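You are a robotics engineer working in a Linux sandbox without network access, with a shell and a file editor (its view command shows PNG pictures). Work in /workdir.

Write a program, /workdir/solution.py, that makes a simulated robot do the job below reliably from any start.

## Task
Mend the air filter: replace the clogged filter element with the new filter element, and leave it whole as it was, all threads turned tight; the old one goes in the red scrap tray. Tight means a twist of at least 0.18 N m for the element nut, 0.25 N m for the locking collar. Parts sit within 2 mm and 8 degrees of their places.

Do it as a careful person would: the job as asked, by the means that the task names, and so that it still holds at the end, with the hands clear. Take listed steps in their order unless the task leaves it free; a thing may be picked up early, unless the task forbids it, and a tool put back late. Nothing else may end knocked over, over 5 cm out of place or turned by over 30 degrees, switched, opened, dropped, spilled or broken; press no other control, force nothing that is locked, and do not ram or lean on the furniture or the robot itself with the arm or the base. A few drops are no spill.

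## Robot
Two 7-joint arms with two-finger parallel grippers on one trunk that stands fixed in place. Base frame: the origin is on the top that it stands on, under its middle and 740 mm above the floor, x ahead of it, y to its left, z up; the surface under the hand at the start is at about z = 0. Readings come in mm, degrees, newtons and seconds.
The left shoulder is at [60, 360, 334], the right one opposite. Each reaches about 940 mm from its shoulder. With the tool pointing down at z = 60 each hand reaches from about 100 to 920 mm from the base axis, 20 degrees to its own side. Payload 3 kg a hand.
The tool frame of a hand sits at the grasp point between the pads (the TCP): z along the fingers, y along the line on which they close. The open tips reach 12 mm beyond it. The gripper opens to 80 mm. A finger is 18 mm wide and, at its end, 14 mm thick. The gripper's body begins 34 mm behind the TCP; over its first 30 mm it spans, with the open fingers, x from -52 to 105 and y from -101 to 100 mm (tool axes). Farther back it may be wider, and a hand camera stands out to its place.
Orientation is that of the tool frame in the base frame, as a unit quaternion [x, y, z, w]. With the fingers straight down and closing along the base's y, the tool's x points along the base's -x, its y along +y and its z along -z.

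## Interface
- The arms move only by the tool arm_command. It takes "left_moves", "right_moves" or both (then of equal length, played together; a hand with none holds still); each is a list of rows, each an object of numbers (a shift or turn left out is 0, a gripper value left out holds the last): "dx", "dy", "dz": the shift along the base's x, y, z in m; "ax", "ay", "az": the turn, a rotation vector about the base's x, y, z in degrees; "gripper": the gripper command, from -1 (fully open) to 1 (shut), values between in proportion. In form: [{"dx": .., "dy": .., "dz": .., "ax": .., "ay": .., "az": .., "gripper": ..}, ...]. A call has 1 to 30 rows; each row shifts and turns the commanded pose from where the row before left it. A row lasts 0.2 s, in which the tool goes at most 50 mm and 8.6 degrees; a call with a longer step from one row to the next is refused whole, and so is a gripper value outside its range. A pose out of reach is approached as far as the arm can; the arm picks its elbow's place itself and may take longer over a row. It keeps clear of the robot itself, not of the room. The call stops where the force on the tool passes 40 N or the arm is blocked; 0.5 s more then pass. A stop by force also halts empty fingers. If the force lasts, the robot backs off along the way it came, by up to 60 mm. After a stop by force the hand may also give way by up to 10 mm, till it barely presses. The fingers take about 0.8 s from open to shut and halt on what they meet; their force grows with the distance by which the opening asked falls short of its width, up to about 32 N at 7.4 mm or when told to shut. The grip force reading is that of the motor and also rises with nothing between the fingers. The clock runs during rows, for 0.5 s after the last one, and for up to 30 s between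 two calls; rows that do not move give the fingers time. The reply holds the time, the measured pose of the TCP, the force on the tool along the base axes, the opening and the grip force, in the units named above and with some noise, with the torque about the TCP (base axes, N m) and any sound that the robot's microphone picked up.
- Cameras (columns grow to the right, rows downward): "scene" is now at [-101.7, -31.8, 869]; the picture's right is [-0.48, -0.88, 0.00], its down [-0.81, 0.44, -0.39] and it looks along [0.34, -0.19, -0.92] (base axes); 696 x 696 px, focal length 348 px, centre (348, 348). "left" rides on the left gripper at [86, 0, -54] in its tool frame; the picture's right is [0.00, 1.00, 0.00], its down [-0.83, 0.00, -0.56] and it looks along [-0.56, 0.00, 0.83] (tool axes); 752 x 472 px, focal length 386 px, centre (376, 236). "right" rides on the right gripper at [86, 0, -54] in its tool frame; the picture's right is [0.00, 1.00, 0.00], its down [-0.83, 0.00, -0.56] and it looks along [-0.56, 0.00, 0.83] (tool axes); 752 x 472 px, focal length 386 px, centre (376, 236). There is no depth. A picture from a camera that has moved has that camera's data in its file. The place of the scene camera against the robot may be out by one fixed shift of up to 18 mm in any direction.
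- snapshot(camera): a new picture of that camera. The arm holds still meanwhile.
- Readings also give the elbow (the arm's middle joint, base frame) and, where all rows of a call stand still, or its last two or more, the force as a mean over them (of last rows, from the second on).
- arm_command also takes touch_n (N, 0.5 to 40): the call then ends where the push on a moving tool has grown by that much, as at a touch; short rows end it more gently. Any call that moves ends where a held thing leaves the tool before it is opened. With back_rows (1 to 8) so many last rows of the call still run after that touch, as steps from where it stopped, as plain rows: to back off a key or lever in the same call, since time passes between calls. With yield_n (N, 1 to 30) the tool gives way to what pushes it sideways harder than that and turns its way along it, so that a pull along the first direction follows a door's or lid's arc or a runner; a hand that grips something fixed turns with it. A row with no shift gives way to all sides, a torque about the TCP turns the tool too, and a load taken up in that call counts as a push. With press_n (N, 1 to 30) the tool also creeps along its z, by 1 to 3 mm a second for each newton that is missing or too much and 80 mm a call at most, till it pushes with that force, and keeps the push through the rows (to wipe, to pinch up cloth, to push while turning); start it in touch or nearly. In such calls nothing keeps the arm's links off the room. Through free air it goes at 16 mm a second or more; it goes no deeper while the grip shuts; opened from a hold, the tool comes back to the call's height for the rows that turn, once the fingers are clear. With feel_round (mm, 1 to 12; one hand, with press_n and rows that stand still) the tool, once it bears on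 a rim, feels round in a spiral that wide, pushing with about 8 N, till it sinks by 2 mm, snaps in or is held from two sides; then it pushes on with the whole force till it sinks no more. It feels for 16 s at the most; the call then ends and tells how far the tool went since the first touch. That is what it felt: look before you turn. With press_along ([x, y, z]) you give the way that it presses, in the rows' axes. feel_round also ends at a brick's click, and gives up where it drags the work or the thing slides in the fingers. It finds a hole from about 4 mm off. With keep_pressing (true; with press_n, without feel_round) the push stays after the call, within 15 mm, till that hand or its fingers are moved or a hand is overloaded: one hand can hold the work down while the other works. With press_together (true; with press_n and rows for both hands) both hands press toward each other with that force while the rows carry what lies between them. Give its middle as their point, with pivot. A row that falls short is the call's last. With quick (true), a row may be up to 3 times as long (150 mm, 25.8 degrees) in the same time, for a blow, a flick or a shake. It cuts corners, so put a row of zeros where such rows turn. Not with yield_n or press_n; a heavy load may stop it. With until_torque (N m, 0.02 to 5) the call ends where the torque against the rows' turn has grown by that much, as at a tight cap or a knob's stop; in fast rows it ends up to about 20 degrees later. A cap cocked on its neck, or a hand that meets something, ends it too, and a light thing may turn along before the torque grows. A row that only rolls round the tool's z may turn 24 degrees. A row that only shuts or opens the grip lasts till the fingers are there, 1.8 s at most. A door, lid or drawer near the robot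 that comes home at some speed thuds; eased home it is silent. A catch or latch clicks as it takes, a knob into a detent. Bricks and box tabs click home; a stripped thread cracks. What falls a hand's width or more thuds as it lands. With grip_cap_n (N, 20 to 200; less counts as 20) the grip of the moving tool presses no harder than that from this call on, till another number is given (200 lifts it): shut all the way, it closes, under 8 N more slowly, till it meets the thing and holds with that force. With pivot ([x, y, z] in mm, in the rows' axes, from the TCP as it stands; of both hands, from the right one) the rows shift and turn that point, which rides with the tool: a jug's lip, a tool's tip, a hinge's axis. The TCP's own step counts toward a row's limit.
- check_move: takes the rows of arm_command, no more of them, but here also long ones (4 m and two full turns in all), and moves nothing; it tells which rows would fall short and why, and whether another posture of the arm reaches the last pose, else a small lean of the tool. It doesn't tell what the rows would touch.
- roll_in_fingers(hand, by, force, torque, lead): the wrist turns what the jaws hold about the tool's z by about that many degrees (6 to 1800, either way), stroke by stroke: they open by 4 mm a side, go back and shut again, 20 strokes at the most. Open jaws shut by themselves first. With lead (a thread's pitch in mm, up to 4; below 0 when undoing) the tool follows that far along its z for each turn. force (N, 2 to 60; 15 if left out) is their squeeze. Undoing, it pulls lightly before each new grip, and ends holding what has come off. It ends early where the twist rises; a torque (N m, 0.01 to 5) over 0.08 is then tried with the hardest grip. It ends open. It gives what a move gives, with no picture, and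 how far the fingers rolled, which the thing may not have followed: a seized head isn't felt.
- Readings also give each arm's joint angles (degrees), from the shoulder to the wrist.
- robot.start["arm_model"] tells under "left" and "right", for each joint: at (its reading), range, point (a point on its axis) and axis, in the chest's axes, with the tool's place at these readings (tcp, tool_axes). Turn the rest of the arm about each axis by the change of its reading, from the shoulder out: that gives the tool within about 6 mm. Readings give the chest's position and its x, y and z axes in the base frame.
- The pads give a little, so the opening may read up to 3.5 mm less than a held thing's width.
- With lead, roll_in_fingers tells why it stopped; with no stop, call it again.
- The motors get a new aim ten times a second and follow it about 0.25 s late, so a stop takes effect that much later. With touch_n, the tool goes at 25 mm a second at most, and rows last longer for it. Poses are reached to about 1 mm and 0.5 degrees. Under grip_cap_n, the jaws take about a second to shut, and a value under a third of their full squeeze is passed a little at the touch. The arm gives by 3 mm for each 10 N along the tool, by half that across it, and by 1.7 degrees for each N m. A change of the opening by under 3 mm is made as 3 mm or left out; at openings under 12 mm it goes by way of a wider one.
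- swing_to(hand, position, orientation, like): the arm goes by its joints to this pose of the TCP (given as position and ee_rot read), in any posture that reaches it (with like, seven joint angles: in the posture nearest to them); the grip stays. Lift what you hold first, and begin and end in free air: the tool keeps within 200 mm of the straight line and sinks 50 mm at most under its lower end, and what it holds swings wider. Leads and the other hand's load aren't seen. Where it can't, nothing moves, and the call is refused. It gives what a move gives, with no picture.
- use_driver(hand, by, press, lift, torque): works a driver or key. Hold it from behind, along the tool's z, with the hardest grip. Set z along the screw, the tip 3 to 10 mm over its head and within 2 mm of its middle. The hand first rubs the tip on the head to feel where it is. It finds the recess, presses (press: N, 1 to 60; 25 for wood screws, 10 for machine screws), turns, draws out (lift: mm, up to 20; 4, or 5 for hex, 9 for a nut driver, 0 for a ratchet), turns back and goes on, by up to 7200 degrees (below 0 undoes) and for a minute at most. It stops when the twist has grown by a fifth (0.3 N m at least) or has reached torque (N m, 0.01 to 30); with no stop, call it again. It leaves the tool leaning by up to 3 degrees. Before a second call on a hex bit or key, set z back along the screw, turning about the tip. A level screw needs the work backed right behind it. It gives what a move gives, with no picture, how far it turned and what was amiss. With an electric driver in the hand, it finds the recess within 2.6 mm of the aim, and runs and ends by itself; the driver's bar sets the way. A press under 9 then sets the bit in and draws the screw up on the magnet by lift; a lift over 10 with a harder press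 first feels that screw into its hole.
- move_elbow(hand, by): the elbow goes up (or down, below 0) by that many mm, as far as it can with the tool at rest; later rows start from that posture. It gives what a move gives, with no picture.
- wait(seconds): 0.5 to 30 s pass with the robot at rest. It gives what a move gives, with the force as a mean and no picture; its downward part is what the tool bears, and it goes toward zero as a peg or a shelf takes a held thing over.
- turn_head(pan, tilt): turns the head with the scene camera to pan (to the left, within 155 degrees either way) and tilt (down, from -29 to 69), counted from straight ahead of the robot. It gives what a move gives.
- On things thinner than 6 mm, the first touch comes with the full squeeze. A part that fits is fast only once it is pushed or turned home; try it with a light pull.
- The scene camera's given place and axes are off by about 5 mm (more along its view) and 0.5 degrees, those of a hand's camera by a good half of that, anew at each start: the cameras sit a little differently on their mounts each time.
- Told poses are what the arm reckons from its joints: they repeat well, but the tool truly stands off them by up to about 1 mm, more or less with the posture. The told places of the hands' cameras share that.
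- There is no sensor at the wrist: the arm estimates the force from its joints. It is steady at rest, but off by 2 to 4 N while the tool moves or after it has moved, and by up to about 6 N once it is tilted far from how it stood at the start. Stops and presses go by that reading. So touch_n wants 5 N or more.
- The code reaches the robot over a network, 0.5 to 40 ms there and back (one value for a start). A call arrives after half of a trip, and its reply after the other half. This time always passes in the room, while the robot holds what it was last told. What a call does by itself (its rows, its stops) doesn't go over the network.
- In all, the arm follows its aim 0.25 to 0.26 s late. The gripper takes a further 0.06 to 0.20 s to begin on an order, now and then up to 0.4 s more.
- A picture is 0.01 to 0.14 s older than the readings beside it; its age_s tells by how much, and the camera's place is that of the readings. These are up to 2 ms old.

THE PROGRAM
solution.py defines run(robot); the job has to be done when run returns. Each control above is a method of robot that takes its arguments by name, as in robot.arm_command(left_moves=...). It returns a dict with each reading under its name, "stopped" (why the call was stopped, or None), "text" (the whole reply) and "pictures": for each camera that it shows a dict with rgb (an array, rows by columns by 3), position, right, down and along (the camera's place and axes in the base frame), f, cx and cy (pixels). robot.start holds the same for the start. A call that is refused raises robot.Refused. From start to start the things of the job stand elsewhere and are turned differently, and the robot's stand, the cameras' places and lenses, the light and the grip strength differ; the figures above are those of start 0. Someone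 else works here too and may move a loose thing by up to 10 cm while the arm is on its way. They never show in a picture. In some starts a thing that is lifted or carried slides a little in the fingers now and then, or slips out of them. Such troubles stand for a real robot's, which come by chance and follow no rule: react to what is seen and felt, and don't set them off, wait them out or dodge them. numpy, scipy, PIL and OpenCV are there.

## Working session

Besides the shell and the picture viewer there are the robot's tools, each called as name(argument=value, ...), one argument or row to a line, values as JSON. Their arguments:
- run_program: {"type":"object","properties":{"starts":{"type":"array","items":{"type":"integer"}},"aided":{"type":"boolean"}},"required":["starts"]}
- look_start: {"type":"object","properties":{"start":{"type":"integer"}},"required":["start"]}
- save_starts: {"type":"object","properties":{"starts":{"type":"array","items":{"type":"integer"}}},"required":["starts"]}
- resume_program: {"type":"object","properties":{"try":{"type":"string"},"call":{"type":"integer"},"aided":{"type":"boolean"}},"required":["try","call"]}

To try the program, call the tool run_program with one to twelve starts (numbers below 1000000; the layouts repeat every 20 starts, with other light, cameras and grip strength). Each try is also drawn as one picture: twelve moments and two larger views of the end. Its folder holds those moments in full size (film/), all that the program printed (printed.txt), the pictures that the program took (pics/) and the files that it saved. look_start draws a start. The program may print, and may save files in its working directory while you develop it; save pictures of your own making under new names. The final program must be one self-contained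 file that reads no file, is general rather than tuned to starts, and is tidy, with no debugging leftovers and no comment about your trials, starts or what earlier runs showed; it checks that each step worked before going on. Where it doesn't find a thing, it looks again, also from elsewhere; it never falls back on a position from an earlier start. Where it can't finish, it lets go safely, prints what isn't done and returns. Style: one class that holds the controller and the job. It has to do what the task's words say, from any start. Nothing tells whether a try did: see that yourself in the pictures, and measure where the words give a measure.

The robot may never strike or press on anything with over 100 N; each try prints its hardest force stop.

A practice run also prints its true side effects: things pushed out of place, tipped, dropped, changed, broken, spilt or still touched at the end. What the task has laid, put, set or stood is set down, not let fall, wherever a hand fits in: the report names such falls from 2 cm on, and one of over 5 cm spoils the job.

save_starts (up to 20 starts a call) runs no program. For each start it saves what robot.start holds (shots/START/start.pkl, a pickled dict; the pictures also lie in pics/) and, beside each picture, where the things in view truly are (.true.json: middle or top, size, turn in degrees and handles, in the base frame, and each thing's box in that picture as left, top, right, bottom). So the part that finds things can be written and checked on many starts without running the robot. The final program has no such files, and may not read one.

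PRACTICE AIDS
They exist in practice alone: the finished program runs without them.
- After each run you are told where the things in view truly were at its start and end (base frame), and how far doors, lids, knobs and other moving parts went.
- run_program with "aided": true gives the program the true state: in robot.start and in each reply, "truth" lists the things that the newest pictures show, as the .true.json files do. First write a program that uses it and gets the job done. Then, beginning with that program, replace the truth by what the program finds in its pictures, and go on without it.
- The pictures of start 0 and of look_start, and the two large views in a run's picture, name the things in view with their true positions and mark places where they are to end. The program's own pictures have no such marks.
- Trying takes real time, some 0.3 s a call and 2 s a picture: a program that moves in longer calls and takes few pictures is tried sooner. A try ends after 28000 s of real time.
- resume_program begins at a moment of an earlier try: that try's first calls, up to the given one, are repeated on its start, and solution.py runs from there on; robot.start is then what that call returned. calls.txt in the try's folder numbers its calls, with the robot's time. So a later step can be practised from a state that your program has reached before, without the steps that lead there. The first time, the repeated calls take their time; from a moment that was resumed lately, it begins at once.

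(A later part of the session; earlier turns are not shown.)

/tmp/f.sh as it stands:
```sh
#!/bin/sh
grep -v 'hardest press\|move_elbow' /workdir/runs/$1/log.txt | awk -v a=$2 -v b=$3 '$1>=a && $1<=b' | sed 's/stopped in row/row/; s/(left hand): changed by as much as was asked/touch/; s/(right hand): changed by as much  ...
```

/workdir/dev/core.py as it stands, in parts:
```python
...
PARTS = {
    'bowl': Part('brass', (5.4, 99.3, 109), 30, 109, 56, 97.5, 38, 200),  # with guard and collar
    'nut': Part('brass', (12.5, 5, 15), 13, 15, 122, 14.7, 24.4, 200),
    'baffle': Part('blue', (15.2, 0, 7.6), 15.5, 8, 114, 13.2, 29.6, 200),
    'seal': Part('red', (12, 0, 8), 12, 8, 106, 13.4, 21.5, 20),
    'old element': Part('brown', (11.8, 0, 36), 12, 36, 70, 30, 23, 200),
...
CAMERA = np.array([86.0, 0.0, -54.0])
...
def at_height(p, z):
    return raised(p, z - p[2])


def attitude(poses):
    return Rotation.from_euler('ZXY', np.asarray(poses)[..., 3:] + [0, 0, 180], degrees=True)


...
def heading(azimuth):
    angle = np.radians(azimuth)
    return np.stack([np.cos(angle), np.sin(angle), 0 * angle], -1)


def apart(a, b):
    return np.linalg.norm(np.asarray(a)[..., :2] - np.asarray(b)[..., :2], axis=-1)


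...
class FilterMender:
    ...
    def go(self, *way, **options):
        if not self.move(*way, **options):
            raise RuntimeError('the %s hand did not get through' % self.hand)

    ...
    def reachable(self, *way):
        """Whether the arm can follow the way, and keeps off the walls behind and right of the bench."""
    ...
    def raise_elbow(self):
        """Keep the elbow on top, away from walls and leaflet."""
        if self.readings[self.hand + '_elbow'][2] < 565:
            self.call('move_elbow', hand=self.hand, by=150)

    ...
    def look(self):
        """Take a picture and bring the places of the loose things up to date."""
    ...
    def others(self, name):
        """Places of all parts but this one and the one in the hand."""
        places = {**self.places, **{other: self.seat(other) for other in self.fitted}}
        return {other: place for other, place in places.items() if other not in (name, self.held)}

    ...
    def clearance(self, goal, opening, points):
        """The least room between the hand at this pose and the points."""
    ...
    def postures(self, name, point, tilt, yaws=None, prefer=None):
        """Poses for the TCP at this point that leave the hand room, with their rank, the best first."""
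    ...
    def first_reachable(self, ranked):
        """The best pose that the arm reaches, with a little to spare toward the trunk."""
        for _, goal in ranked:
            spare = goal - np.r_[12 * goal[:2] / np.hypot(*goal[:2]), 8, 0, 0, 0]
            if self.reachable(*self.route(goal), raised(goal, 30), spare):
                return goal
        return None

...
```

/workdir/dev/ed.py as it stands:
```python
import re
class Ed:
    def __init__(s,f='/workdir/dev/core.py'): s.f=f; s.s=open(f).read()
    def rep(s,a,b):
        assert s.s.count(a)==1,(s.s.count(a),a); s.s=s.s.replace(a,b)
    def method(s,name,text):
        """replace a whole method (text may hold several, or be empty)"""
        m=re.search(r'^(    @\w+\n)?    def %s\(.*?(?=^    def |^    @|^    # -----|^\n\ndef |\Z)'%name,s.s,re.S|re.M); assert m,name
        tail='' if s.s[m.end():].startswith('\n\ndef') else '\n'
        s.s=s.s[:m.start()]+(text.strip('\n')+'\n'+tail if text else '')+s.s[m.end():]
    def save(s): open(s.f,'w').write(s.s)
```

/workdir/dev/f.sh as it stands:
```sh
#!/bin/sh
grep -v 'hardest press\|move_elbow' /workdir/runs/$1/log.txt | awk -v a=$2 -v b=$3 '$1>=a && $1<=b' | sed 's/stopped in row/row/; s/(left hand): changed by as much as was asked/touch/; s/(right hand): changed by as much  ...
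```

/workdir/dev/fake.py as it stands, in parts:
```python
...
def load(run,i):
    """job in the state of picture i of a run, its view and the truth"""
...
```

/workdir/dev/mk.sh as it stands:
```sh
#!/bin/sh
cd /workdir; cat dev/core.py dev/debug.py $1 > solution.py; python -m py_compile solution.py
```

```bash
cd /workdir; for s in 23 32 48 49 53 45 47 50 51 54 56; do echo == $s; grep -n '!!\|inspect\|pick_up\|turn_over\|40 N\|passed' runs/034_start$s/log.txt | cut -c1-190 | head -24; done
```

```text
== 23
88: 531  653.6    !! FAIL in approach : the left hand did not get through
93: 543  667.0    !! MOVED nut [180.0, 72.0, 8.0] -> [192.0, 17.0, 8.0] tilt 0 yaw 82.0 83.0
94: 550  673.7    inspect nut [181.8  71.8  10. ] p036 None true [192.0, 17.0, 8.0] 0
96: 565  691.1    inspect nut [192.4  15.5  10. ] p041 (array([193.3,  16.2,  10.2]), [0.0, 0.0, 1.0]) true [192.0, 17.0, 8.0] 0
99: 577  708.1    pick_up True level -10.0
107: 605  736.4    inspect nut [181.3  73.1  10. ] p048 (array([180.6,  72.6,   9.5]), [0.0, 0.0, 1.0]) true [180.0, 73.0, 8.0] 0
111: 613  745.6    !! FAIL in approach : the left hand did not get through
116: 632  766.0    inspect nut [181.1  73.2  10. ] p054 (array([180.3,  72.7,   9.9]), [0.0, 0.0, 1.0]) true [180.0, 73.0, 8.0] 0
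== 32
73: 561  686.8    !! FAIL in approach : the left hand did not get through
78: 578  705.5    inspect seal [164.   74.1   4. ] p027 (array([163.4,  72. ,   4. ]), [0.0, 0.0, 1.0]) true [164.0, 72.0, 4.0] 0
102: 644  784.3    !! SLID nut [-1.7  0.1  8.   0. ] tcp [278.5  59.3 143. ] w 24.1
123: 718  934.9    !! FAIL in take : the left hand did not get through
128: 737  952.5    inspect bowl [324.9 200.1 104.2] p046 (array([323.5, 199. , 104.3]), [0.0, 0.0, 1.0]) true [324.0, 199.0, 55.0] 0
== 48
21: 336  378.2    !! SLID bowl [-0.3 -0.5 80.1  0. ] tcp [279.5  60.2 191.1] w 0.0
23: 336  378.2    !! FAIL in take : the left hand did not get through
44: 417  539.7    !! SLID nut [   5.  -120.1  152.3  180. ] tcp [319.8 164.8 159.6] w 0.0
46: 417  539.7    !! FAIL in set_down : the left hand did not get through
51: 434  557.0    inspect nut [197.6 155.2  10. ] p013 (array([200.6, 157.8,   4.7]), [0.0, 0.0, 1.0]) true [199.0, 158.0, 8.0] 180
54: 453  569.1    pick_up True level 15.0
60: 477  596.3    inspect nut [320.7 165.7  10. ] p019 (array([324.7, 168.3,   4.9]), [0.0, 0.0, 1.0]) true [324.0, 168.0, 8.0] 180
63: 488  608.4    pick_up True level 0.0
64: 488  608.4 >> turn_over nut left
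65: 489  613.9    !! SLID nut [ -2.3   0.    9.2 179. ] tcp [399.6 131.1 399.2] w 23.8
66: 490  617.9    !! SLID nut [-0.4 -0.2  9.2 90. ] tcp [389.1  21.2 349.5] w 23.8
67: 493  620.4    !! SLID nut [ 90.  371.5 251.1  90. ] tcp [ 480.  -360.5  600.1] w 46.1
68: 494  622.5    !! SLID nut [89.3 48.4 50.2 90. ] tcp [399.7 -89.9 400.4] w 46.1
69: 495  626.3    !! SLID nut [-0.9 -1.3 24.9 90. ] tcp [390.2 -14.9 350.5] w 46.1
70: 499  630.0    !! SLID nut [-0.7 -0.   4.6 90. ] tcp [389.5   6.4 349.5] w 46.1
71: 501  632.5    !! SLID nut [-0.5 -0.3  9.5 90. ] tcp [390.1  19.5 350.6] w 47.0
72: 502  636.6    !! SLID nut [103.8 -60.2  50.   90. ] tcp [400.7 129.4 400.3] w 47.0
73: 503  640.6    !! SLID nut [-0.1 -0.6  4.3  1. ] tcp [400.4 -89.6 399.3] w 25.2
74: 504  642.7    !! SLID nut [  77.9 -449.6  206.     1. ] tcp [479.4 360.5 599.6] w 47.0
75: 507  649.3    !! SLID nut [ 0.2 -0.3  4.3  1. ] tcp [342.8 125.7 203.3] w 25.2
81: 531  685.7    inspect nut [324.3 166.5  10. ] p025 (array([326. , 168.5,  10. ]), [0.0, 0.0, 1.0]) true [325.0, 169.0, 8.0] 0
138: 679  833.5    !! SLID baffle [-1.1 -0.2  8.4  0. ] tcp [279.3  60.8 126.4] w 49.9
143: 688  841.0    !! MOVED nut [324.0, 167.0, 8.0] -> [385.0, 91.0, 8.0] tilt 0 yaw -127.0 -131.0
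145: 689  841.0    !! FAIL in approach : the nut is not where it was
== 49
86: 394  518.1    !! FAIL in approach : the left hand did not get through
91: 413  536.8    inspect nut [178.9  74.3  10. ] p036 (array([179.3,  72.2,   9.8]), [0.0, 0.0, 1.0]) true [180.0, 72.0, 8.0] 0
97: 431  559.4    !! SLID nut [0.1 0.  7.2 0. ] tcp [280.1  10.  142.2] w 24.8
== 53
72: 389  502.8    !! MOVED seal [451.0, -24.0, 4.0] -> [420.0, 30.0, 4.0] tilt 0 yaw -6.0 -31.0
75: 393  503.7    !! MOVED seal [420.0, 30.0, 4.0] -> [411.0, 50.0, 4.0] tilt 0 yaw -31.0 -31.0
77: 398  513.4    !! FAIL in plan : no hand can bring the seal to the filter
82: 419  535.1    inspect seal [412.4  48.4   4. ] p030 (array([411.1,  49.1,   4.3]), [0.0, 0.0, 1.0]) true [411.0, 50.0, 4.0] 0
85: 429  546.3    pick_up True level -20.0
93: 456  578.8    inspect seal [339.6 230.4   4. ] p037 (array([338.6, 230.6,   4.1]), [0.0, 0.0, 1.0]) true [339.0, 231.0, 4.0] 0
99: 478  600.3    !! SLID seal [ 1.6 -0.5  9.3  4. ] tcp [280.2  59.4 139.3] w 21.1
101: 479  607.1    !! SLID seal [ 0.9 -0.1  9.4  1. ] tcp [279.9  58.  119.4] w 21.7
== 45
61: 404  551.3    !! MOVED new element [192.0, 12.0, 18.0] -> [125.0, 13.0, 18.0] tilt 0 yaw 13.0 13.0
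86: 470  619.1    !! SLID baffle [-2.8 -0.2  8.5  0. ] tcp [280.2  61.7 157.5] w 28.9
== 47
66: 443  547.6    !! MOVED leaflet [554.0, -50.0, 133.0] -> [559.0, -51.0, 133.0] tilt 0 yaw -91.0 -92.0
95: 531  642.5    !! SLID nut [-1.1 -0.3  9.3  0. ] tcp [286.   51.4 159.3] w 24.1
== 50
115: 556  778.4        {'touch_n': 7} p [279.8 -40.2 157.4] F [-1.8, 2.0, -2.3] Tz -0.07 w 37.7 stopped in row 8 (left hand): passed its limit at 40 N (the readings are from after the stop)
117: 558  785.8    !! SLID bowl [-0.2  2.2 43.   0. ] tcp [277.6 -41.8 154. ] w 57.7
== 51
60: 386  493.5    !! MOVED new element [190.0, 21.0, 18.0] -> [131.0, 20.0, 18.0] tilt 0 yaw -126.0 -126.0
63: 391  494.5    !! MOVED new element [130.0, 20.0, 18.0] -> [108.0, 20.0, 18.0] tilt 0 yaw -126.0 -126.0
== 54
== 56
76: 449  574.1    !! SLID seal [1.9 0.1 9.9 0. ] tcp [280.6  59.2 119.9] w 41.5
```

```bash
cd /workdir; grep -v 'stroke\|until_torque' runs/034_start42/log.txt | sed -n '/bring nut/,$p' | cut -c1-200 | head -60
```

```text
 316  351.0 >> bring nut bench left
 319  351.0    plan left [ 179.5   59.3  136.7 -233.3    0.     0. ]
 322  358.2 >> take nut [ 179.5   59.3  136.7 -233.3    0.     0. ] left
 371  475.9    held nut [-1.   0.7  7.5  0. ] tcp [179.1  59.2 147.5] w 24.1
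 377  481.3    !! SLID nut [-1.1  0.4  5.7  0. ] tcp [ 180.7 -222.8  158.7] w 24.1
 378  481.3    look p016 [ 180.6 -222.9  159.7  -93.5    0.     0. ] 
 380  486.2        {'touch_n': 6} p [ 179.9 -232.8   13.6] F [-0.1, 0.0, -1.4] Tz -0.15 w 24.1 stopped in row 14 (left hand): changed by as much as was asked
 383  488.0    look p017 [ 179.9 -232.8   41.9  -93.7    0.2   -0.3] nut [-0.2  0.4]
 383  488.0    done {'nut': ([180.0, -233.0, 8.0], 49.0, 0)}
 383  488.0 >> bring baffle bench left
 385  488.0    plan left [179.5  59.3 127.2 -98.3   0.    0. ]
 388  492.4 >> take baffle [179.5  59.3 127.2 -98.3   0.    0. ] left
 391  496.3    held baffle [0.1 0.7 8.7 0. ] tcp [179.3  60.  146.7] w 29.4
 396  500.5    look p018 [ 236.5 -264.   158.2 -179.9    0.     0. ] tray [-0.5 -1.3]; nut [-0.8 -1.1]; new element [-2.3 -1.4]
 398  505.4        {'touch_n': 6} p [ 228.4 -263.2   12.4] F [-0.7, 0.3, -1.5] Tz 0.02 w 28.8 stopped in row 14 (left hand): changed by as much as was asked
 401  507.6    look p019 [ 228.4 -263.2   35.2 -179.5    0.1    0.2] nut [ 3.6 -1.4]; baffle [-0.7 -0.1]
 401  507.6    done {'baffle': ([229.0, -264.0, 4.0], 178.0, 0)}
 401  507.6 >> bring seal bench left
 403  507.6    plan left [ 179.5   59.3  119.4 -143.3    0.     0. ]
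 406  512.2 >> take seal [ 179.5   59.3  119.4 -143.3    0.     0. ] left
 413  521.1    look p020 [ 229.2  -48.5  158.4 -262.2    0.     0. ] tray [0.5 1.1]
 416  522.0    held seal [1.2 0.1 9.4 0. ] tcp [228.9 -48.8 158.4] w 23.1
 417  522.0    look p021 [ 229.2  -48.5  158.4 -262.2    0.     0. ] tray [0.6 1. ]
 421  522.8    look p022 [ 229.2  -48.5  158.4 -262.2    0.     0. ] tray [0.5 1. ]
 425  523.7    look p023 [ 229.2  -48.5  158.4 -262.2    0.     0. ] tray [0.5 1.2]
 429  524.6    look p024 [ 229.2  -48.5  158.4 -262.2    0.     0. ] tray [0.5 1.1]
 429  524.6    !! FAIL in set_down : no place stayed free for the seal
 429  524.6 >> empty_hand left
 430  526.1       wait {'seconds': 1.0} p [228.9 -48.7 158.4] F [-0.9, -0.8, -1.5] Tz -0.03 w 23.1 
 434  526.9    look p025 [ 229.2  -48.5  158.4 -262.2    0.     0. ] tray [0.5 1.1]
 438  527.8    look p026 [ 229.2  -48.5  158.4 -262.2    0.     0. ] tray [0.6 1.1]
 442  528.7    look p027 [ 229.2  -48.5  158.4 -262.2    0.     0. ] tray [0.5 1.1]
 446  529.6    look p028 [ 229.2  -48.5  158.4 -262.2    0.     0. ] tray [0.5 1.1]
 450  530.4    look p029 [ 229.2  -48.5  158.4 -262.2    0.     0. ] tray [0.5 1.1]
 450  530.4    !! FAIL in set_down : no place stayed free for the seal
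 450  530.4 >> empty_hand left
 451  532.0       wait {'seconds': 1.0} p [228.9 -48.8 158.4] F [-1.0, -0.8, -1.6] Tz -0.02 w 23.1 
 455  532.8    look p030 [ 229.2  -48.5  158.4 -262.2    0.     0. ] tray [0.6 1.1]
 459  533.7    look p031 [ 229.2  -48.5  158.4 -262.2    0.     0. ] tray [0.5 1.2]
 463  534.6    look p032 [ 229.2  -48.5  158.4 -262.2    0.     0. ] tray [0.5 1.1]
 467  535.5    look p033 [ 229.2  -48.5  158.4 -262.2    0.     0. ] tray [0.5 1.2]
 471  536.3    look p034 [ 229.2  -48.5  158.4 -262.2    0.     0. ] tray [0.5 1.1]
 471  536.3    !! FAIL in set_down : no place stayed free for the seal
 471  536.3 >> empty_hand left
 472  537.9       wait {'seconds': 1.0} p [228.9 -48.7 158.4] F [-1.0, -0.8, -1.6] Tz -0.02 w 23.1 
 476  538.7    look p035 [ 229.2  -48.5  158.4 -262.2    0.     0. ] tray [0.5 1.1]
 480  539.6    look p036 [ 229.2  -48.5  158.4 -262.2    0.     0. ] tray [0.5 1.2]
 484  540.5    look p037 [ 229.2  -48.5  158.4 -262.2    0.     0. ] tray [0.5 1. ]
 488  541.3    look p038 [ 229.2  -48.5  158.4 -262.2    0.     0. ] tray [0.5 1.1]
 492  542.2    look p039 [ 229.2  -48.5  158.4 -262.2    0.     0. ] tray [0.6 1.1]
 492  542.2    !! FAIL in set_down : no place stayed free for the seal
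 492  542.2 >> empty_hand left
 493  543.8       wait {'seconds': 1.0} p [228.9 -48.8 158.4] F [-0.9, -0.8, -1.6] Tz -0.02 w 23.1 
 497  544.6    look p040 [ 229.2  -48.5  158.4 -262.2    0.     0. ] tray [0.5 1.1]
 501  545.5    look p041 [ 229.2  -48.5  158.4 -262.2    0.     0. ] tray [0.5 1.1]
 505  546.4    look p042 [ 229.2  -48.5  158.4 -262.2    0.     0. ] tray [0.5 1.1]
 509  547.2    look p043 [ 229.2  -48.5  158.4 -262.2    0.     0. ] tray [0.5 1.1]
 513  548.1    look p044 [ 229.2  -48.5  158.4 -262.2    0.     0. ] tray [0.5 1.1]
 513  548.1    !! FAIL in set_down : no place stayed free for the seal
 513  548.1 >> empty_hand left
```

```bash
cd /workdir; dev/f.sh 034_start23 520 545 260; dev/f.sh 034_start23 606 616 260; echo; dev/f.sh 034_start32 550 562 260;  dev/f.sh 034_start32 708 720 260; echo; dev/f.sh 034_start49 384 395 260; echo; dev/f.sh 034_start47 425 450; grep -n '^ *53[01] ' runs/034_start23/calls.txt | cut -c1-400
```

```text
 520 644.7 {'press_n': 8, 'feel_round': 5, 'press_along': [0, 0, -1]} p [279.6 10.6 126.4] F [0.1, 0.0, 2.0] Tz 0.07 w 29.9 row 2 (left hand): it sank and bears again, or is held from two sides the left tool went since the first touch: [-0.9, 1.0, -0.2]
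 523 646.8 done {'baffle': ([280.0, 10.0, 118.0], -135.0, 0)}
 523 646.8 >> bring nut filter left
 525 646.8 plan left [180.8 70.8 14.7 -52.3 0. 0. ]
 530 651.9 look p031 [149.7 111. 165. -52.3 0. 0. ] tray [0.8 3.6]; bowl [-1.9 -2.6]; nut [ 0.5 -1.1]
 531 653.6 {} p [181.3 71.1 60.9] F [-2.6, 0.6, -1.4] Tz 0.13 w 46.0 left hand out of reach, approached as far as the arm can: row 5 (row 5: the arm would meet the robot's body; short by 18.0 mm and 0.0 degrees)
 531 653.6 !! FAIL in approach : the left hand did not get through
 531 653.6 >> empty_hand left
 532 655.1 wait {'seconds': 1.0} p [181.2 71.3 60.8] F [-2.6, 0.6, -1.4] Tz 0.14 w 46.0 
 534 657.9 >> search nut left
 538 660.8 look p032 [130.5 70.9 310. 0. 0. 0. ] tray [1.3 2. ]; nut [ 1.7 -0.2]
 543 667.0 !! MOVED nut [180.0, 72.0, 8.0] -> [192.0, 17.0, 8.0] tilt 0 yaw 82.0 83.0
 607 736.4 plan left [180.6 72.6 14.7 -52.2 0. 0. ]
 612 743.9 look p049 [149.5 112.8 165. -52.2 0. 0. ] tray [0.7 4.2]; bowl [-1.8 -2.5]; nut [ 0.1 -0.5]
 613 745.6 {} p [180. 71.2 62.5] F [-1.4, -1.7, 1.0] Tz 0.13 w 46.6 left hand out of reach, approached as far as the arm can: row 5 (row 5: the arm would meet the robot's body; short by 19.0 mm and 0.0 degrees)
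 613 745.6 !! FAIL in approach : the left hand did not get through
 613 745.6 >> empty_hand left
 614 747.1 wait {'seconds': 1.0} p [180. 71.4 62.4] F [-1.4, -1.8, 0.9] Tz 0.14 w 46.6 
 616 750.1 >> search nut left

 551 678.6 {'touch_n': 7} p [280. 59.4 99.4] F [-1.7, 0.5, 1.7] Tz 0.07 w 23.1 row 29 touch
 554 680.9 done {'new element': ([281.0, 60.0, 88.0], -110.0, 0)}
 554 680.9 >> bring seal filter left
 556 680.9 plan left [167. 70.8 13.4 -24.7 0. 0. ]
 560 685.5 look p023 [120.8 92.1 165. -24.7 0. 0. ] tray [-4.7 4.3]; bowl [ 1. -1.1]; nut [-2.9 1.4]; baffle [-1.3 1.9]; seal [0.3 0.6]
 561 686.8 {} p [168.2 70.4 131.8] F [-1.4, -0.2, -0.8] Tz 0.1 w 42.8 left hand out of reach, approached as far as the arm can: row 3 (row 3: the arm would meet the robot's body; short by 9.0 mm and 0.0 degrees)
 561 686.8 !! FAIL in approach : the left hand did not get through
 561 686.8 >> empty_hand left
 562 688.3 wait {'seconds': 1.0} p [167.7 70.7 131.6] F [-1.4, -0.2, -0.9] Tz 0.09 w 42.8 
 709 925.7 look p040 [281.9 225.7 165. -31.2 0. 0. ] bowl [-1.3 0.4]
 711 926.9 look p041 [325.4 199.3 137. -31.2 0. 0. ] bowl [-0.7 -0.3]
 715 929.9 >> take bowl [324.3 199.7 97.5 -31.2 0. 0. ] left
 718 934.9 held bowl [-0.9 -0.8 62.8 0. ] tcp [323.6 200.6 117.8] w 10.9
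 718 934.9 {} p [323.6 200.6 117.8] F [-1.0, 0.0, -2.0] Tz 0.01 w 10.9 row 2 (left hand): the held thing left the tool
 718 934.9 !! FAIL in take : the left hand did not get through
 718 934.9 >> empty_hand left
 719 936.4 wait {'seconds': 1.0} p [323.7 200.6 117.8] F [-1.2, 0.0, -2.1] Tz 0.0 w 8.8 

 386 512.2 done {'baffle': ([280.0, 10.0, 118.0], -45.0, 0)}
 386 512.2 >> bring nut filter left
 388 512.2 plan left [179.3 68.1 14.7 -37.8 0. 0. ]
 393 516.9 look p031 [139.1 99.2 165. -37.8 0. 0. ] nut [-0.5 0.9]
 394 518.1 {} p [179.6 68. 130.6] F [0.5, 1.7, 0.7] Tz 0.04 w 46.9 left hand out of reach, approached as far as the arm can: row 3 (row 3: the arm would meet the robot's body; short by 6.0 mm and 0.0 degrees)
 394 518.1 !! FAIL in approach : the left hand did not get through
 394 518.1 >> empty_hand left
 395 519.7 wait {'seconds': 1.0} p [179.3 68.4 130.6] F [0.5, 1.8, 0.5] Tz 0.03 w 46.9 

 426 526.2 >> take old element [ 280. 60.6 100. -113.7 0. 0. ] left
 433 535.4 look p017 [166.2 -78.6 175. -76.4 0. 0. ] tray [ 0.2 -0.7]; nut [-1.4 1.3]; seal [0.2 1.2]
 434 537.0 held old element [-0.1 -0.1 10.8 0. ] tcp [170. -93.8 54.8] w 24.1
 435 540.3 {'touch_n': 6} p [169.6 -93.8 33.1] F [-0.3, 0.1, 0.4] Tz 0.04 w 24.1 row 14 touch
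 438 542.4 look p018 [169.6 -93.8 67.1 -76.4 0.2 -0.4] tray [ 1.8 -2.5]; seal [0.5 1.6]; old element [0.1 0.4]
 438 542.4 done {'old element': ([170.0, -94.0, 22.0], -53.0, 0)}
 438 542.4 >> bring new element filter left
 440 542.4 plan left [ 352.4 53.2 30. -181.4 0. -14. ]
 443 547.6 !! MOVED leaflet [554.0, -50.0, 133.0] -> [559.0, -51.0, 133.0] tilt 0 yaw -91.0 -92.0
 444 547.6 look p019 [ 459.4 50.6 165. -181.4 0. -14. ] tray [5.9 1.2]; bowl [-4.7 3.7]; nut [1.3 1.3]; seal [2.3 1.9]; new element [-2.1 1.3]
 446 549.4 look p020 [ 352.4 53.2 64. -181.4 0. -14. ] nut [1.6 0.7]; seal [1. 0.]; old element [-26.5 -13.8]; new element [-0.7 0.4]
 449 551.7 >> take new element [ 351.3 51.4 30. -181.4 0. -14. ] left
530:530 651.9 s snapshot
531:531 653.6 s arm_command
```

```bash
cd /workdir; sed -n '524,531p' runs/034_start23/calls.txt; python - <<'E'
import pickle
for r,i in (('034_start23',31),('034_start23',49),('034_start32',23),('034_start49',31),('034_start23',30),('034_start49',30)):
    p,T,s=pickle.load(open(f'/workdir/runs/{r}/p{i:03d}.pkl','rb')); R=s['readings']; print(r,i,R['left_position'],R['left_elbow'],R['left_joint angles'],s['aim']['left'][3:])
E
dev/f.sh 034_start48 325 380; cat > /tmp/fm.py <<'E'
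import pickle,cv2,numpy as np,sys
ims=[]
for r in sys.argv[1:]:
    free,fx,L=pickle.load(open(f'/workdir/runs/{r}/bench.pkl','rb'))
    im=cv2.applyColorMap(np.clip(free*4,0,255).astype(np.uint8),cv2.COLORMAP_VIRIDIS)
    for p in fx: im[int(np.clip((p[0]+60)/4,0,189)),int(np.clip((p[1]+520)/4,0,259))]=(0,0,255)
    ims.append(cv2.resize(im[::-1,::-1],None,fx=2.4,fy=2.4,interpolation=cv2.INTER_NEAREST))
cv2.imwrite('/tmp/a.png',np.hstack(ims))
E
python /tmp/fm.py 034_start42 034_start23
```

```text
524 646.9 s check_move
525 646.9 s check_move
526 648.1 s arm_command
527 648.2 s check_move
528 651.1 s arm_command
529 651.9 s move_elbow
530 651.9 s snapshot
531 653.6 s arm_command
034_start23 31 [150.3, 111.2, 164.7] [-227.0, 376.1, 488.0] [18.9, -65.7, 71.2, 173.6, 68.6, 68.0, -27.0] [-52.32772089   0.           0.        ]
034_start23 49 [148.8, 111.7, 166.0] [-231.1, 377.8, 479.9] [19.1, -67.3, 71.4, 173.7, 69.1, 69.3, -27.0] [-52.23463501   0.           0.        ]
034_start32 23 [121.0, 92.4, 164.2] [223.0, 499.1, 580.1] [-59.8, 46.9, 120.5, 173.9, -54.9, 50.1, 88.3] [-24.68579155   0.           0.        ]
034_start49 31 [139.5, 99.6, 164.7] [228.9, 520.0, 563.1] [118.2, -50.7, -62.5, 173.8, -58.3, 53.7, 73.4] [-37.76835152   0.           0.        ]
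034_start23 30 [279.3, 10.8, 148.7] [96.0, 302.9, 654.3] [60.0, -2.7, -2.2, 154.2, -0.1, 28.1, -60.2] [-118.15062746    0.29485117   -0.17663762]
034_start49 30 [278.6, 11.3, 149.8] [98.0, 306.2, 654.0] [68.8, -3.0, -11.1, 154.3, -1.8, 28.4, 31.6] [-27.65516455   0.10955201  -0.4450887 ]
 329 364.7 >> take bowl [279.8 60.4 153.5 -53.7 0. 0. ] left
 332 370.5 held bowl [-0.9 0. 43.4 0. ] tcp [280.1 60.5 157.4] w 37.4
 336 378.2 !! SLID bowl [-0.3 -0.5 80.1 0. ] tcp [279.5 60.2 191.1] w 0.0
 336 378.2 {'touch_n': 15} p [279.5 60.2 191.1] F [1.9, 0.1, -1.3] Tz -0.23 w 0.0 row 5 (left hand): the held thing left the tool
 336 378.2 !! FAIL in take : the left hand did not get through
 336 378.2 >> empty_hand left
 337 379.7 wait {'seconds': 1.0} p [279.5 60.2 191.1] F [1.8, 1.0, -1.4] Tz -0.22 w 0.0 
 341 381.8 plan left [279.8 60.4 153.5 -83.7 0. 0. ]
 344 385.0 >> take bowl [279.8 60.4 153.5 -83.7 0. 0. ] left
 347 390.4 held bowl [-0.4 0.2 43.7 0. ] tcp [279.7 60.3 157.7] w 37.7
 355 402.8 look p009 [419.5 54. 242.5 -89.4 0. 0. ] tray [-6.2 1.4]; new element [-3.7 -1. ]
 357 408.6 {'touch_n': 6} p [420.4 8. 98.1] F [2.1, 0.6, 0.1] Tz 0.03 w 37.7 row 13 touch
 360 410.8 look p010 [420.4 8. 137.6 -89.5 -0.2 -0.1] bowl [-0.8 -0.4]; new element [-3.8 -1. ]
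 360 410.8 done {'bowl': ([421.0, 8.0, 55.0], -95.0, 0)}
 360 410.8 >> bring nut bench left
 362 410.8 plan left [ 279.8 60.4 136.7 -218.7 0. 0. ]
 365 416.6 >> take nut [ 279.8 60.4 136.7 -218.7 0. 0. ] left
 375 431.0 stroke nut 240.0 True undone 240 F [-2.0, 2.6, 3.6] yaw 150.0 z 130.0 
```

View /tmp/a.png

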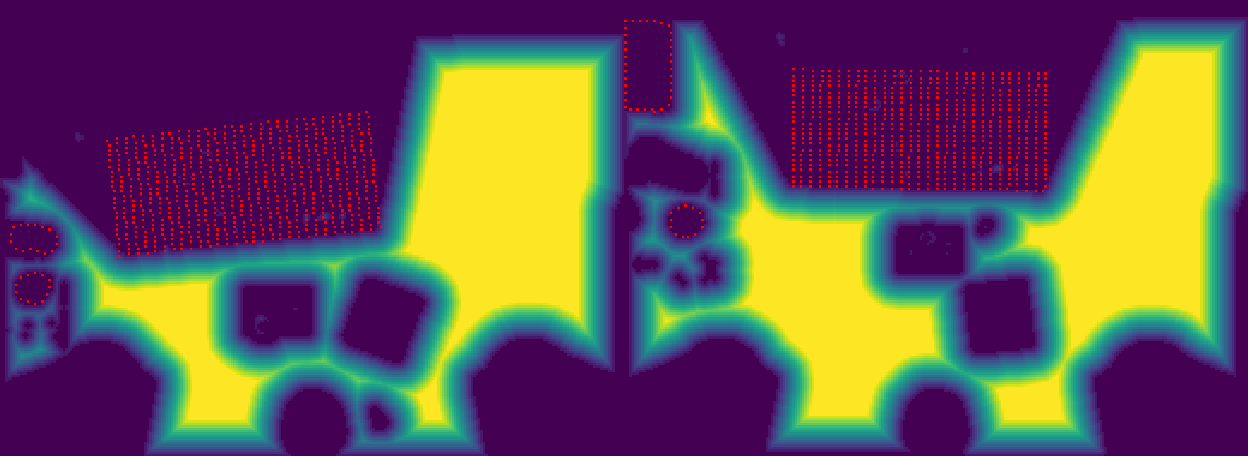

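```bash
cd /workdir; cp dev/core.py dev/core_v3.py; cat > /tmp/e.py <<'E'
import sys; sys.path.insert(0,'/workdir/dev')
from ed import Ed
e=Ed()
e.rep('''def shoulder(hand):''','''def wrist(poses):
    return np.asarray(poses)[..., :3] - attitude(poses).apply([0, 0, 207])


def shoulder(hand):''')
e.rep('''        poses = np.linspace([self.aim[self.hand], *way[:-1]], way, 5)[1:].reshape(-1, 6)
        wrists = poses[:, :3] - attitude(poses).apply([0, 0, 207])
''','''        wrists = wrist(np.linspace([self.aim[self.hand], *way[:-1]], way, 5)[1:].reshape(-1, 6))
''')
e.rep('''FINGER_ROW = 325 ''','''FOLDED = 305  # with the wrist nearer than this to the shoulder, the elbow has to swing aside
FINGER_ROW = 325 ''')
e.method('route','''
    def route(self, goal):
        """Up and across to above the goal, at a height where hand and load clear all things."""
        lowest = 145 + (PARTS[self.held].grip if self.held else 20) + 40 * ('bowl' in self.fitted)
        start = self.aim[self.hand]
        for height in np.arange(lowest, 340, 25):
            way = [at_height(start, max(start[2], height)), at_height(goal, max(goal[2], height))]
            if all(self.clearance(step, 80, self.fixtures) > 12 for step in np.linspace(*way, 8)):
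                break
        return way
''')
e.method('lookout','''
    def lookout(self, goal):
        """Go above the goal, a little back from it so that the camera sees it at a slant, and look."""
        above = self.route(goal)[1]
        eye = above[:3] + attitude(goal).apply(CAMERA)
        slant = (24 if self.held else 32) - min(goal[5], 0)
        back = np.clip(eye[2] * np.tan(np.radians(slant)) - apart(eye, goal), 0, 130)
        for share in (1, 0.5, 0):
            way = self.route(above - np.r_[share * back * heading(goal[3]), 0, 0, 0])
            if apart(wrist(way[1]), shoulder(self.hand)) > FOLDED and self.reachable(*way, above):
                break
        self.go(*way)
        self.raise_elbow()
        return self.look()
''')
e.rep('''    def parking(self, name):''','''    def stands_clear(self, name, points):
        """Whether the part could stand at these points without touching the other parts or the tray."""
        gaps = [apart(points, place) - PARTS[other].radius for other, place in self.others(name).items()]
        return (np.min(gaps, axis=0) > PARTS[name].radius + 10) & (apart(points, self.tray.mean(0)) > 95)

    def parking(self, name):''')
e.rep('''        room = self.free[::4, ::4].ravel() - part.radius - 25
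        tall = name == 'bowl'
        room = np.minimum(room, apart(cells, self.axis) - (150 if tall else 115))
''','''        free = self.free[::4, ::4].ravel() - part.radius
        tall = name == 'bowl'
        room = np.min([free - 25, apart(cells, self.axis) - (150 if tall else 115),
                       apart(cells, self.tray.mean(0)) - (170 if tall else 115)], axis=0)
''')
e.rep('''        if self.tray is not None:
            room = np.minimum(room, apart(cells, self.tray.mean(0)) - (170 if tall else 115))
''','')
e.rep('''        usable = np.flatnonzero((room > -40) & (self.free[::4, ::4].ravel() > part.radius + 12)
                                & (apart(cells, shoulder('left')) > 305))
''','''        usable = np.flatnonzero((room > -40) & (free > 12) & self.stands_clear(name, cells)
                                & (apart(cells, shoulder('left')) > FOLDED + 8))
''')
e.rep("len(chosen) < 14 and","len(chosen) < 24 and")
e.rep('''                near = [apart(place, release) - PARTS[other].radius for other, place in self.others(name).items()]
                clear = min(near) > PARTS[name].radius + 10 and apart(self.tray.mean(0), release) > 95
            if clear and self.postures(name, release[:3], self.level, [release[3]]):
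                break
''','''                clear = self.stands_clear(name, release)
            if clear and self.still_open(name, release):
                break
''')
e.rep('''            if apart(self.places[name], grasp) > 12 or not self.postures(name, grasp[:3], grasp[5], [grasp[3]]):
''','''            if apart(self.places[name], grasp) > 12 or not self.still_open(name, grasp):
''')
e.rep('''    def approach(self, name, goal):''','''    def still_open(self, name, goal):
        """Whether the hand can get to this pose, as things and the arm now stand."""
        return self.first_reachable(self.postures(name, goal[:3], goal[5], [goal[3]])) is not None

    def approach(self, name, goal):''')
e.save()
E
python /tmp/e.py; sh dev/mk.sh; for r in 034_start45 034_start53; do dev/f.sh $r 385 415 170; echo; done
```

```text
 385 526.9 >> take old element [ 279.6 61.2 100. -188.7 0. 0. ] left
 392 536.2 look p017 [ 264.3 -137.9 175. -129.2 0. 0. ] tray [-2. 0.3]; seal [-0.1 0.7]; new element [-0.2 0.5]
 393 537.9 held old element [ 0.7 0.5 13.1 0. ] tcp [ 254.2 -150.3 55.1] w 22.9
 394 541.0 {'touch_n': 6} p [ 254.3 -151.2 34.8] F [1.2, 0.8, -0.4] Tz 0.11 w 22.9 row 13 touch
 397 543.1 look p018 [ 254.3 -151.2 68.8 -128.9 -0.5 0.2] tray [-3.3 -0.8]; seal [-0.4 0.8]; old element [-1.4 0.2]
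 397 543.1 done {'old element': ([255.0, -150.0, 22.0], -30.0, 0)}
 397 543.1 >> bring new element filter left
 399 543.1 plan left [191.8 12.5 30. 5.8 0. 0. ]
 403 549.2 look p019 [141.2 7.4 165. 5.8 0. 0. ] tray [-1.4 1.9]; nut [-0.3 0.8]; baffle [0.9 1.3]; seal [1.1 1.6]; old element [ 5.1 -2.3]; new element [1.4 1.7]
 404 551.3 !! MOVED new element [192.0, 12.0, 18.0] -> [125.0, 13.0, 18.0] tilt 0 yaw 13.0 13.0
 405 551.3 look p020 [191.8 12.5 64. 5.8 0. 0. ] nut [-5.1 1.3]; baffle [-0.9 0.9]; seal [-0.7 1.6]; new element [-1. 2.1]
 409 551.3 plan left [ 124. 15.1 30. -109.5 0. 0. ]
 413 557.0 look p021 [ 140.9 63. 165. -109.5 0. 0. ] tray [1.2 4. ]; nut [-0.1 1.1]; baffle [0.5 1. ]; seal [0.8 1.2]; new element [0.2 2. ]
 415 558.8 look p022 [ 124. 15.1 64. -109.5 0. 0. ] baffle [-0.8 1.2]; seal [-0.1 1. ]; new element [-0.8 2.6]

 388 501.0 look p023 [401. -12.1 165. -14.6 0. 0. ] tray [ 1.2 -1.2]; seal [ 0.6 -1.3]; old element [ 0.4 -0.6]
 389 502.8 !! MOVED seal [451.0, -24.0, 4.0] -> [420.0, 30.0, 4.0] tilt 0 yaw -6.0 -31.0
 390 502.8 look p024 [450.2 -25. 36. -14.6 0. 0. ] seal [ 0.2 -0.3]
 392 502.8 plan left [420.2 29.7 13.4 62.5 0. 0. ]
 393 503.7 !! MOVED seal [420.0, 30.0, 4.0] -> [411.0, 50.0, 4.0] tilt 0 yaw -31.0 -31.0
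 396 506.9 look p025 [396.7 -15.4 165. 62.5 0. 0. ] tray [-0. 3.2]; bowl [ 1.1 -1.3]; seal [ 0.6 -0.6]
 398 513.4 !! FAIL in plan : no hand can bring the seal to the filter
 398 513.4 >> empty_hand right
 399 515.0 wait {'seconds': 1.0} p [ 449.4 -140.1 429.7] F [-1.0, -1.3, 1.9] Tz 0.19 w 80.0 
 401 516.5 >> search seal right
 407 523.2 look p026 [361.6 49.4 310. 0. 0. 0. ] tray [ 1.2 -1.1]; bowl [ 2.3 -1.1]; seal [ 1.3 -1.6]; old element [ 0.9 -1.6]
```

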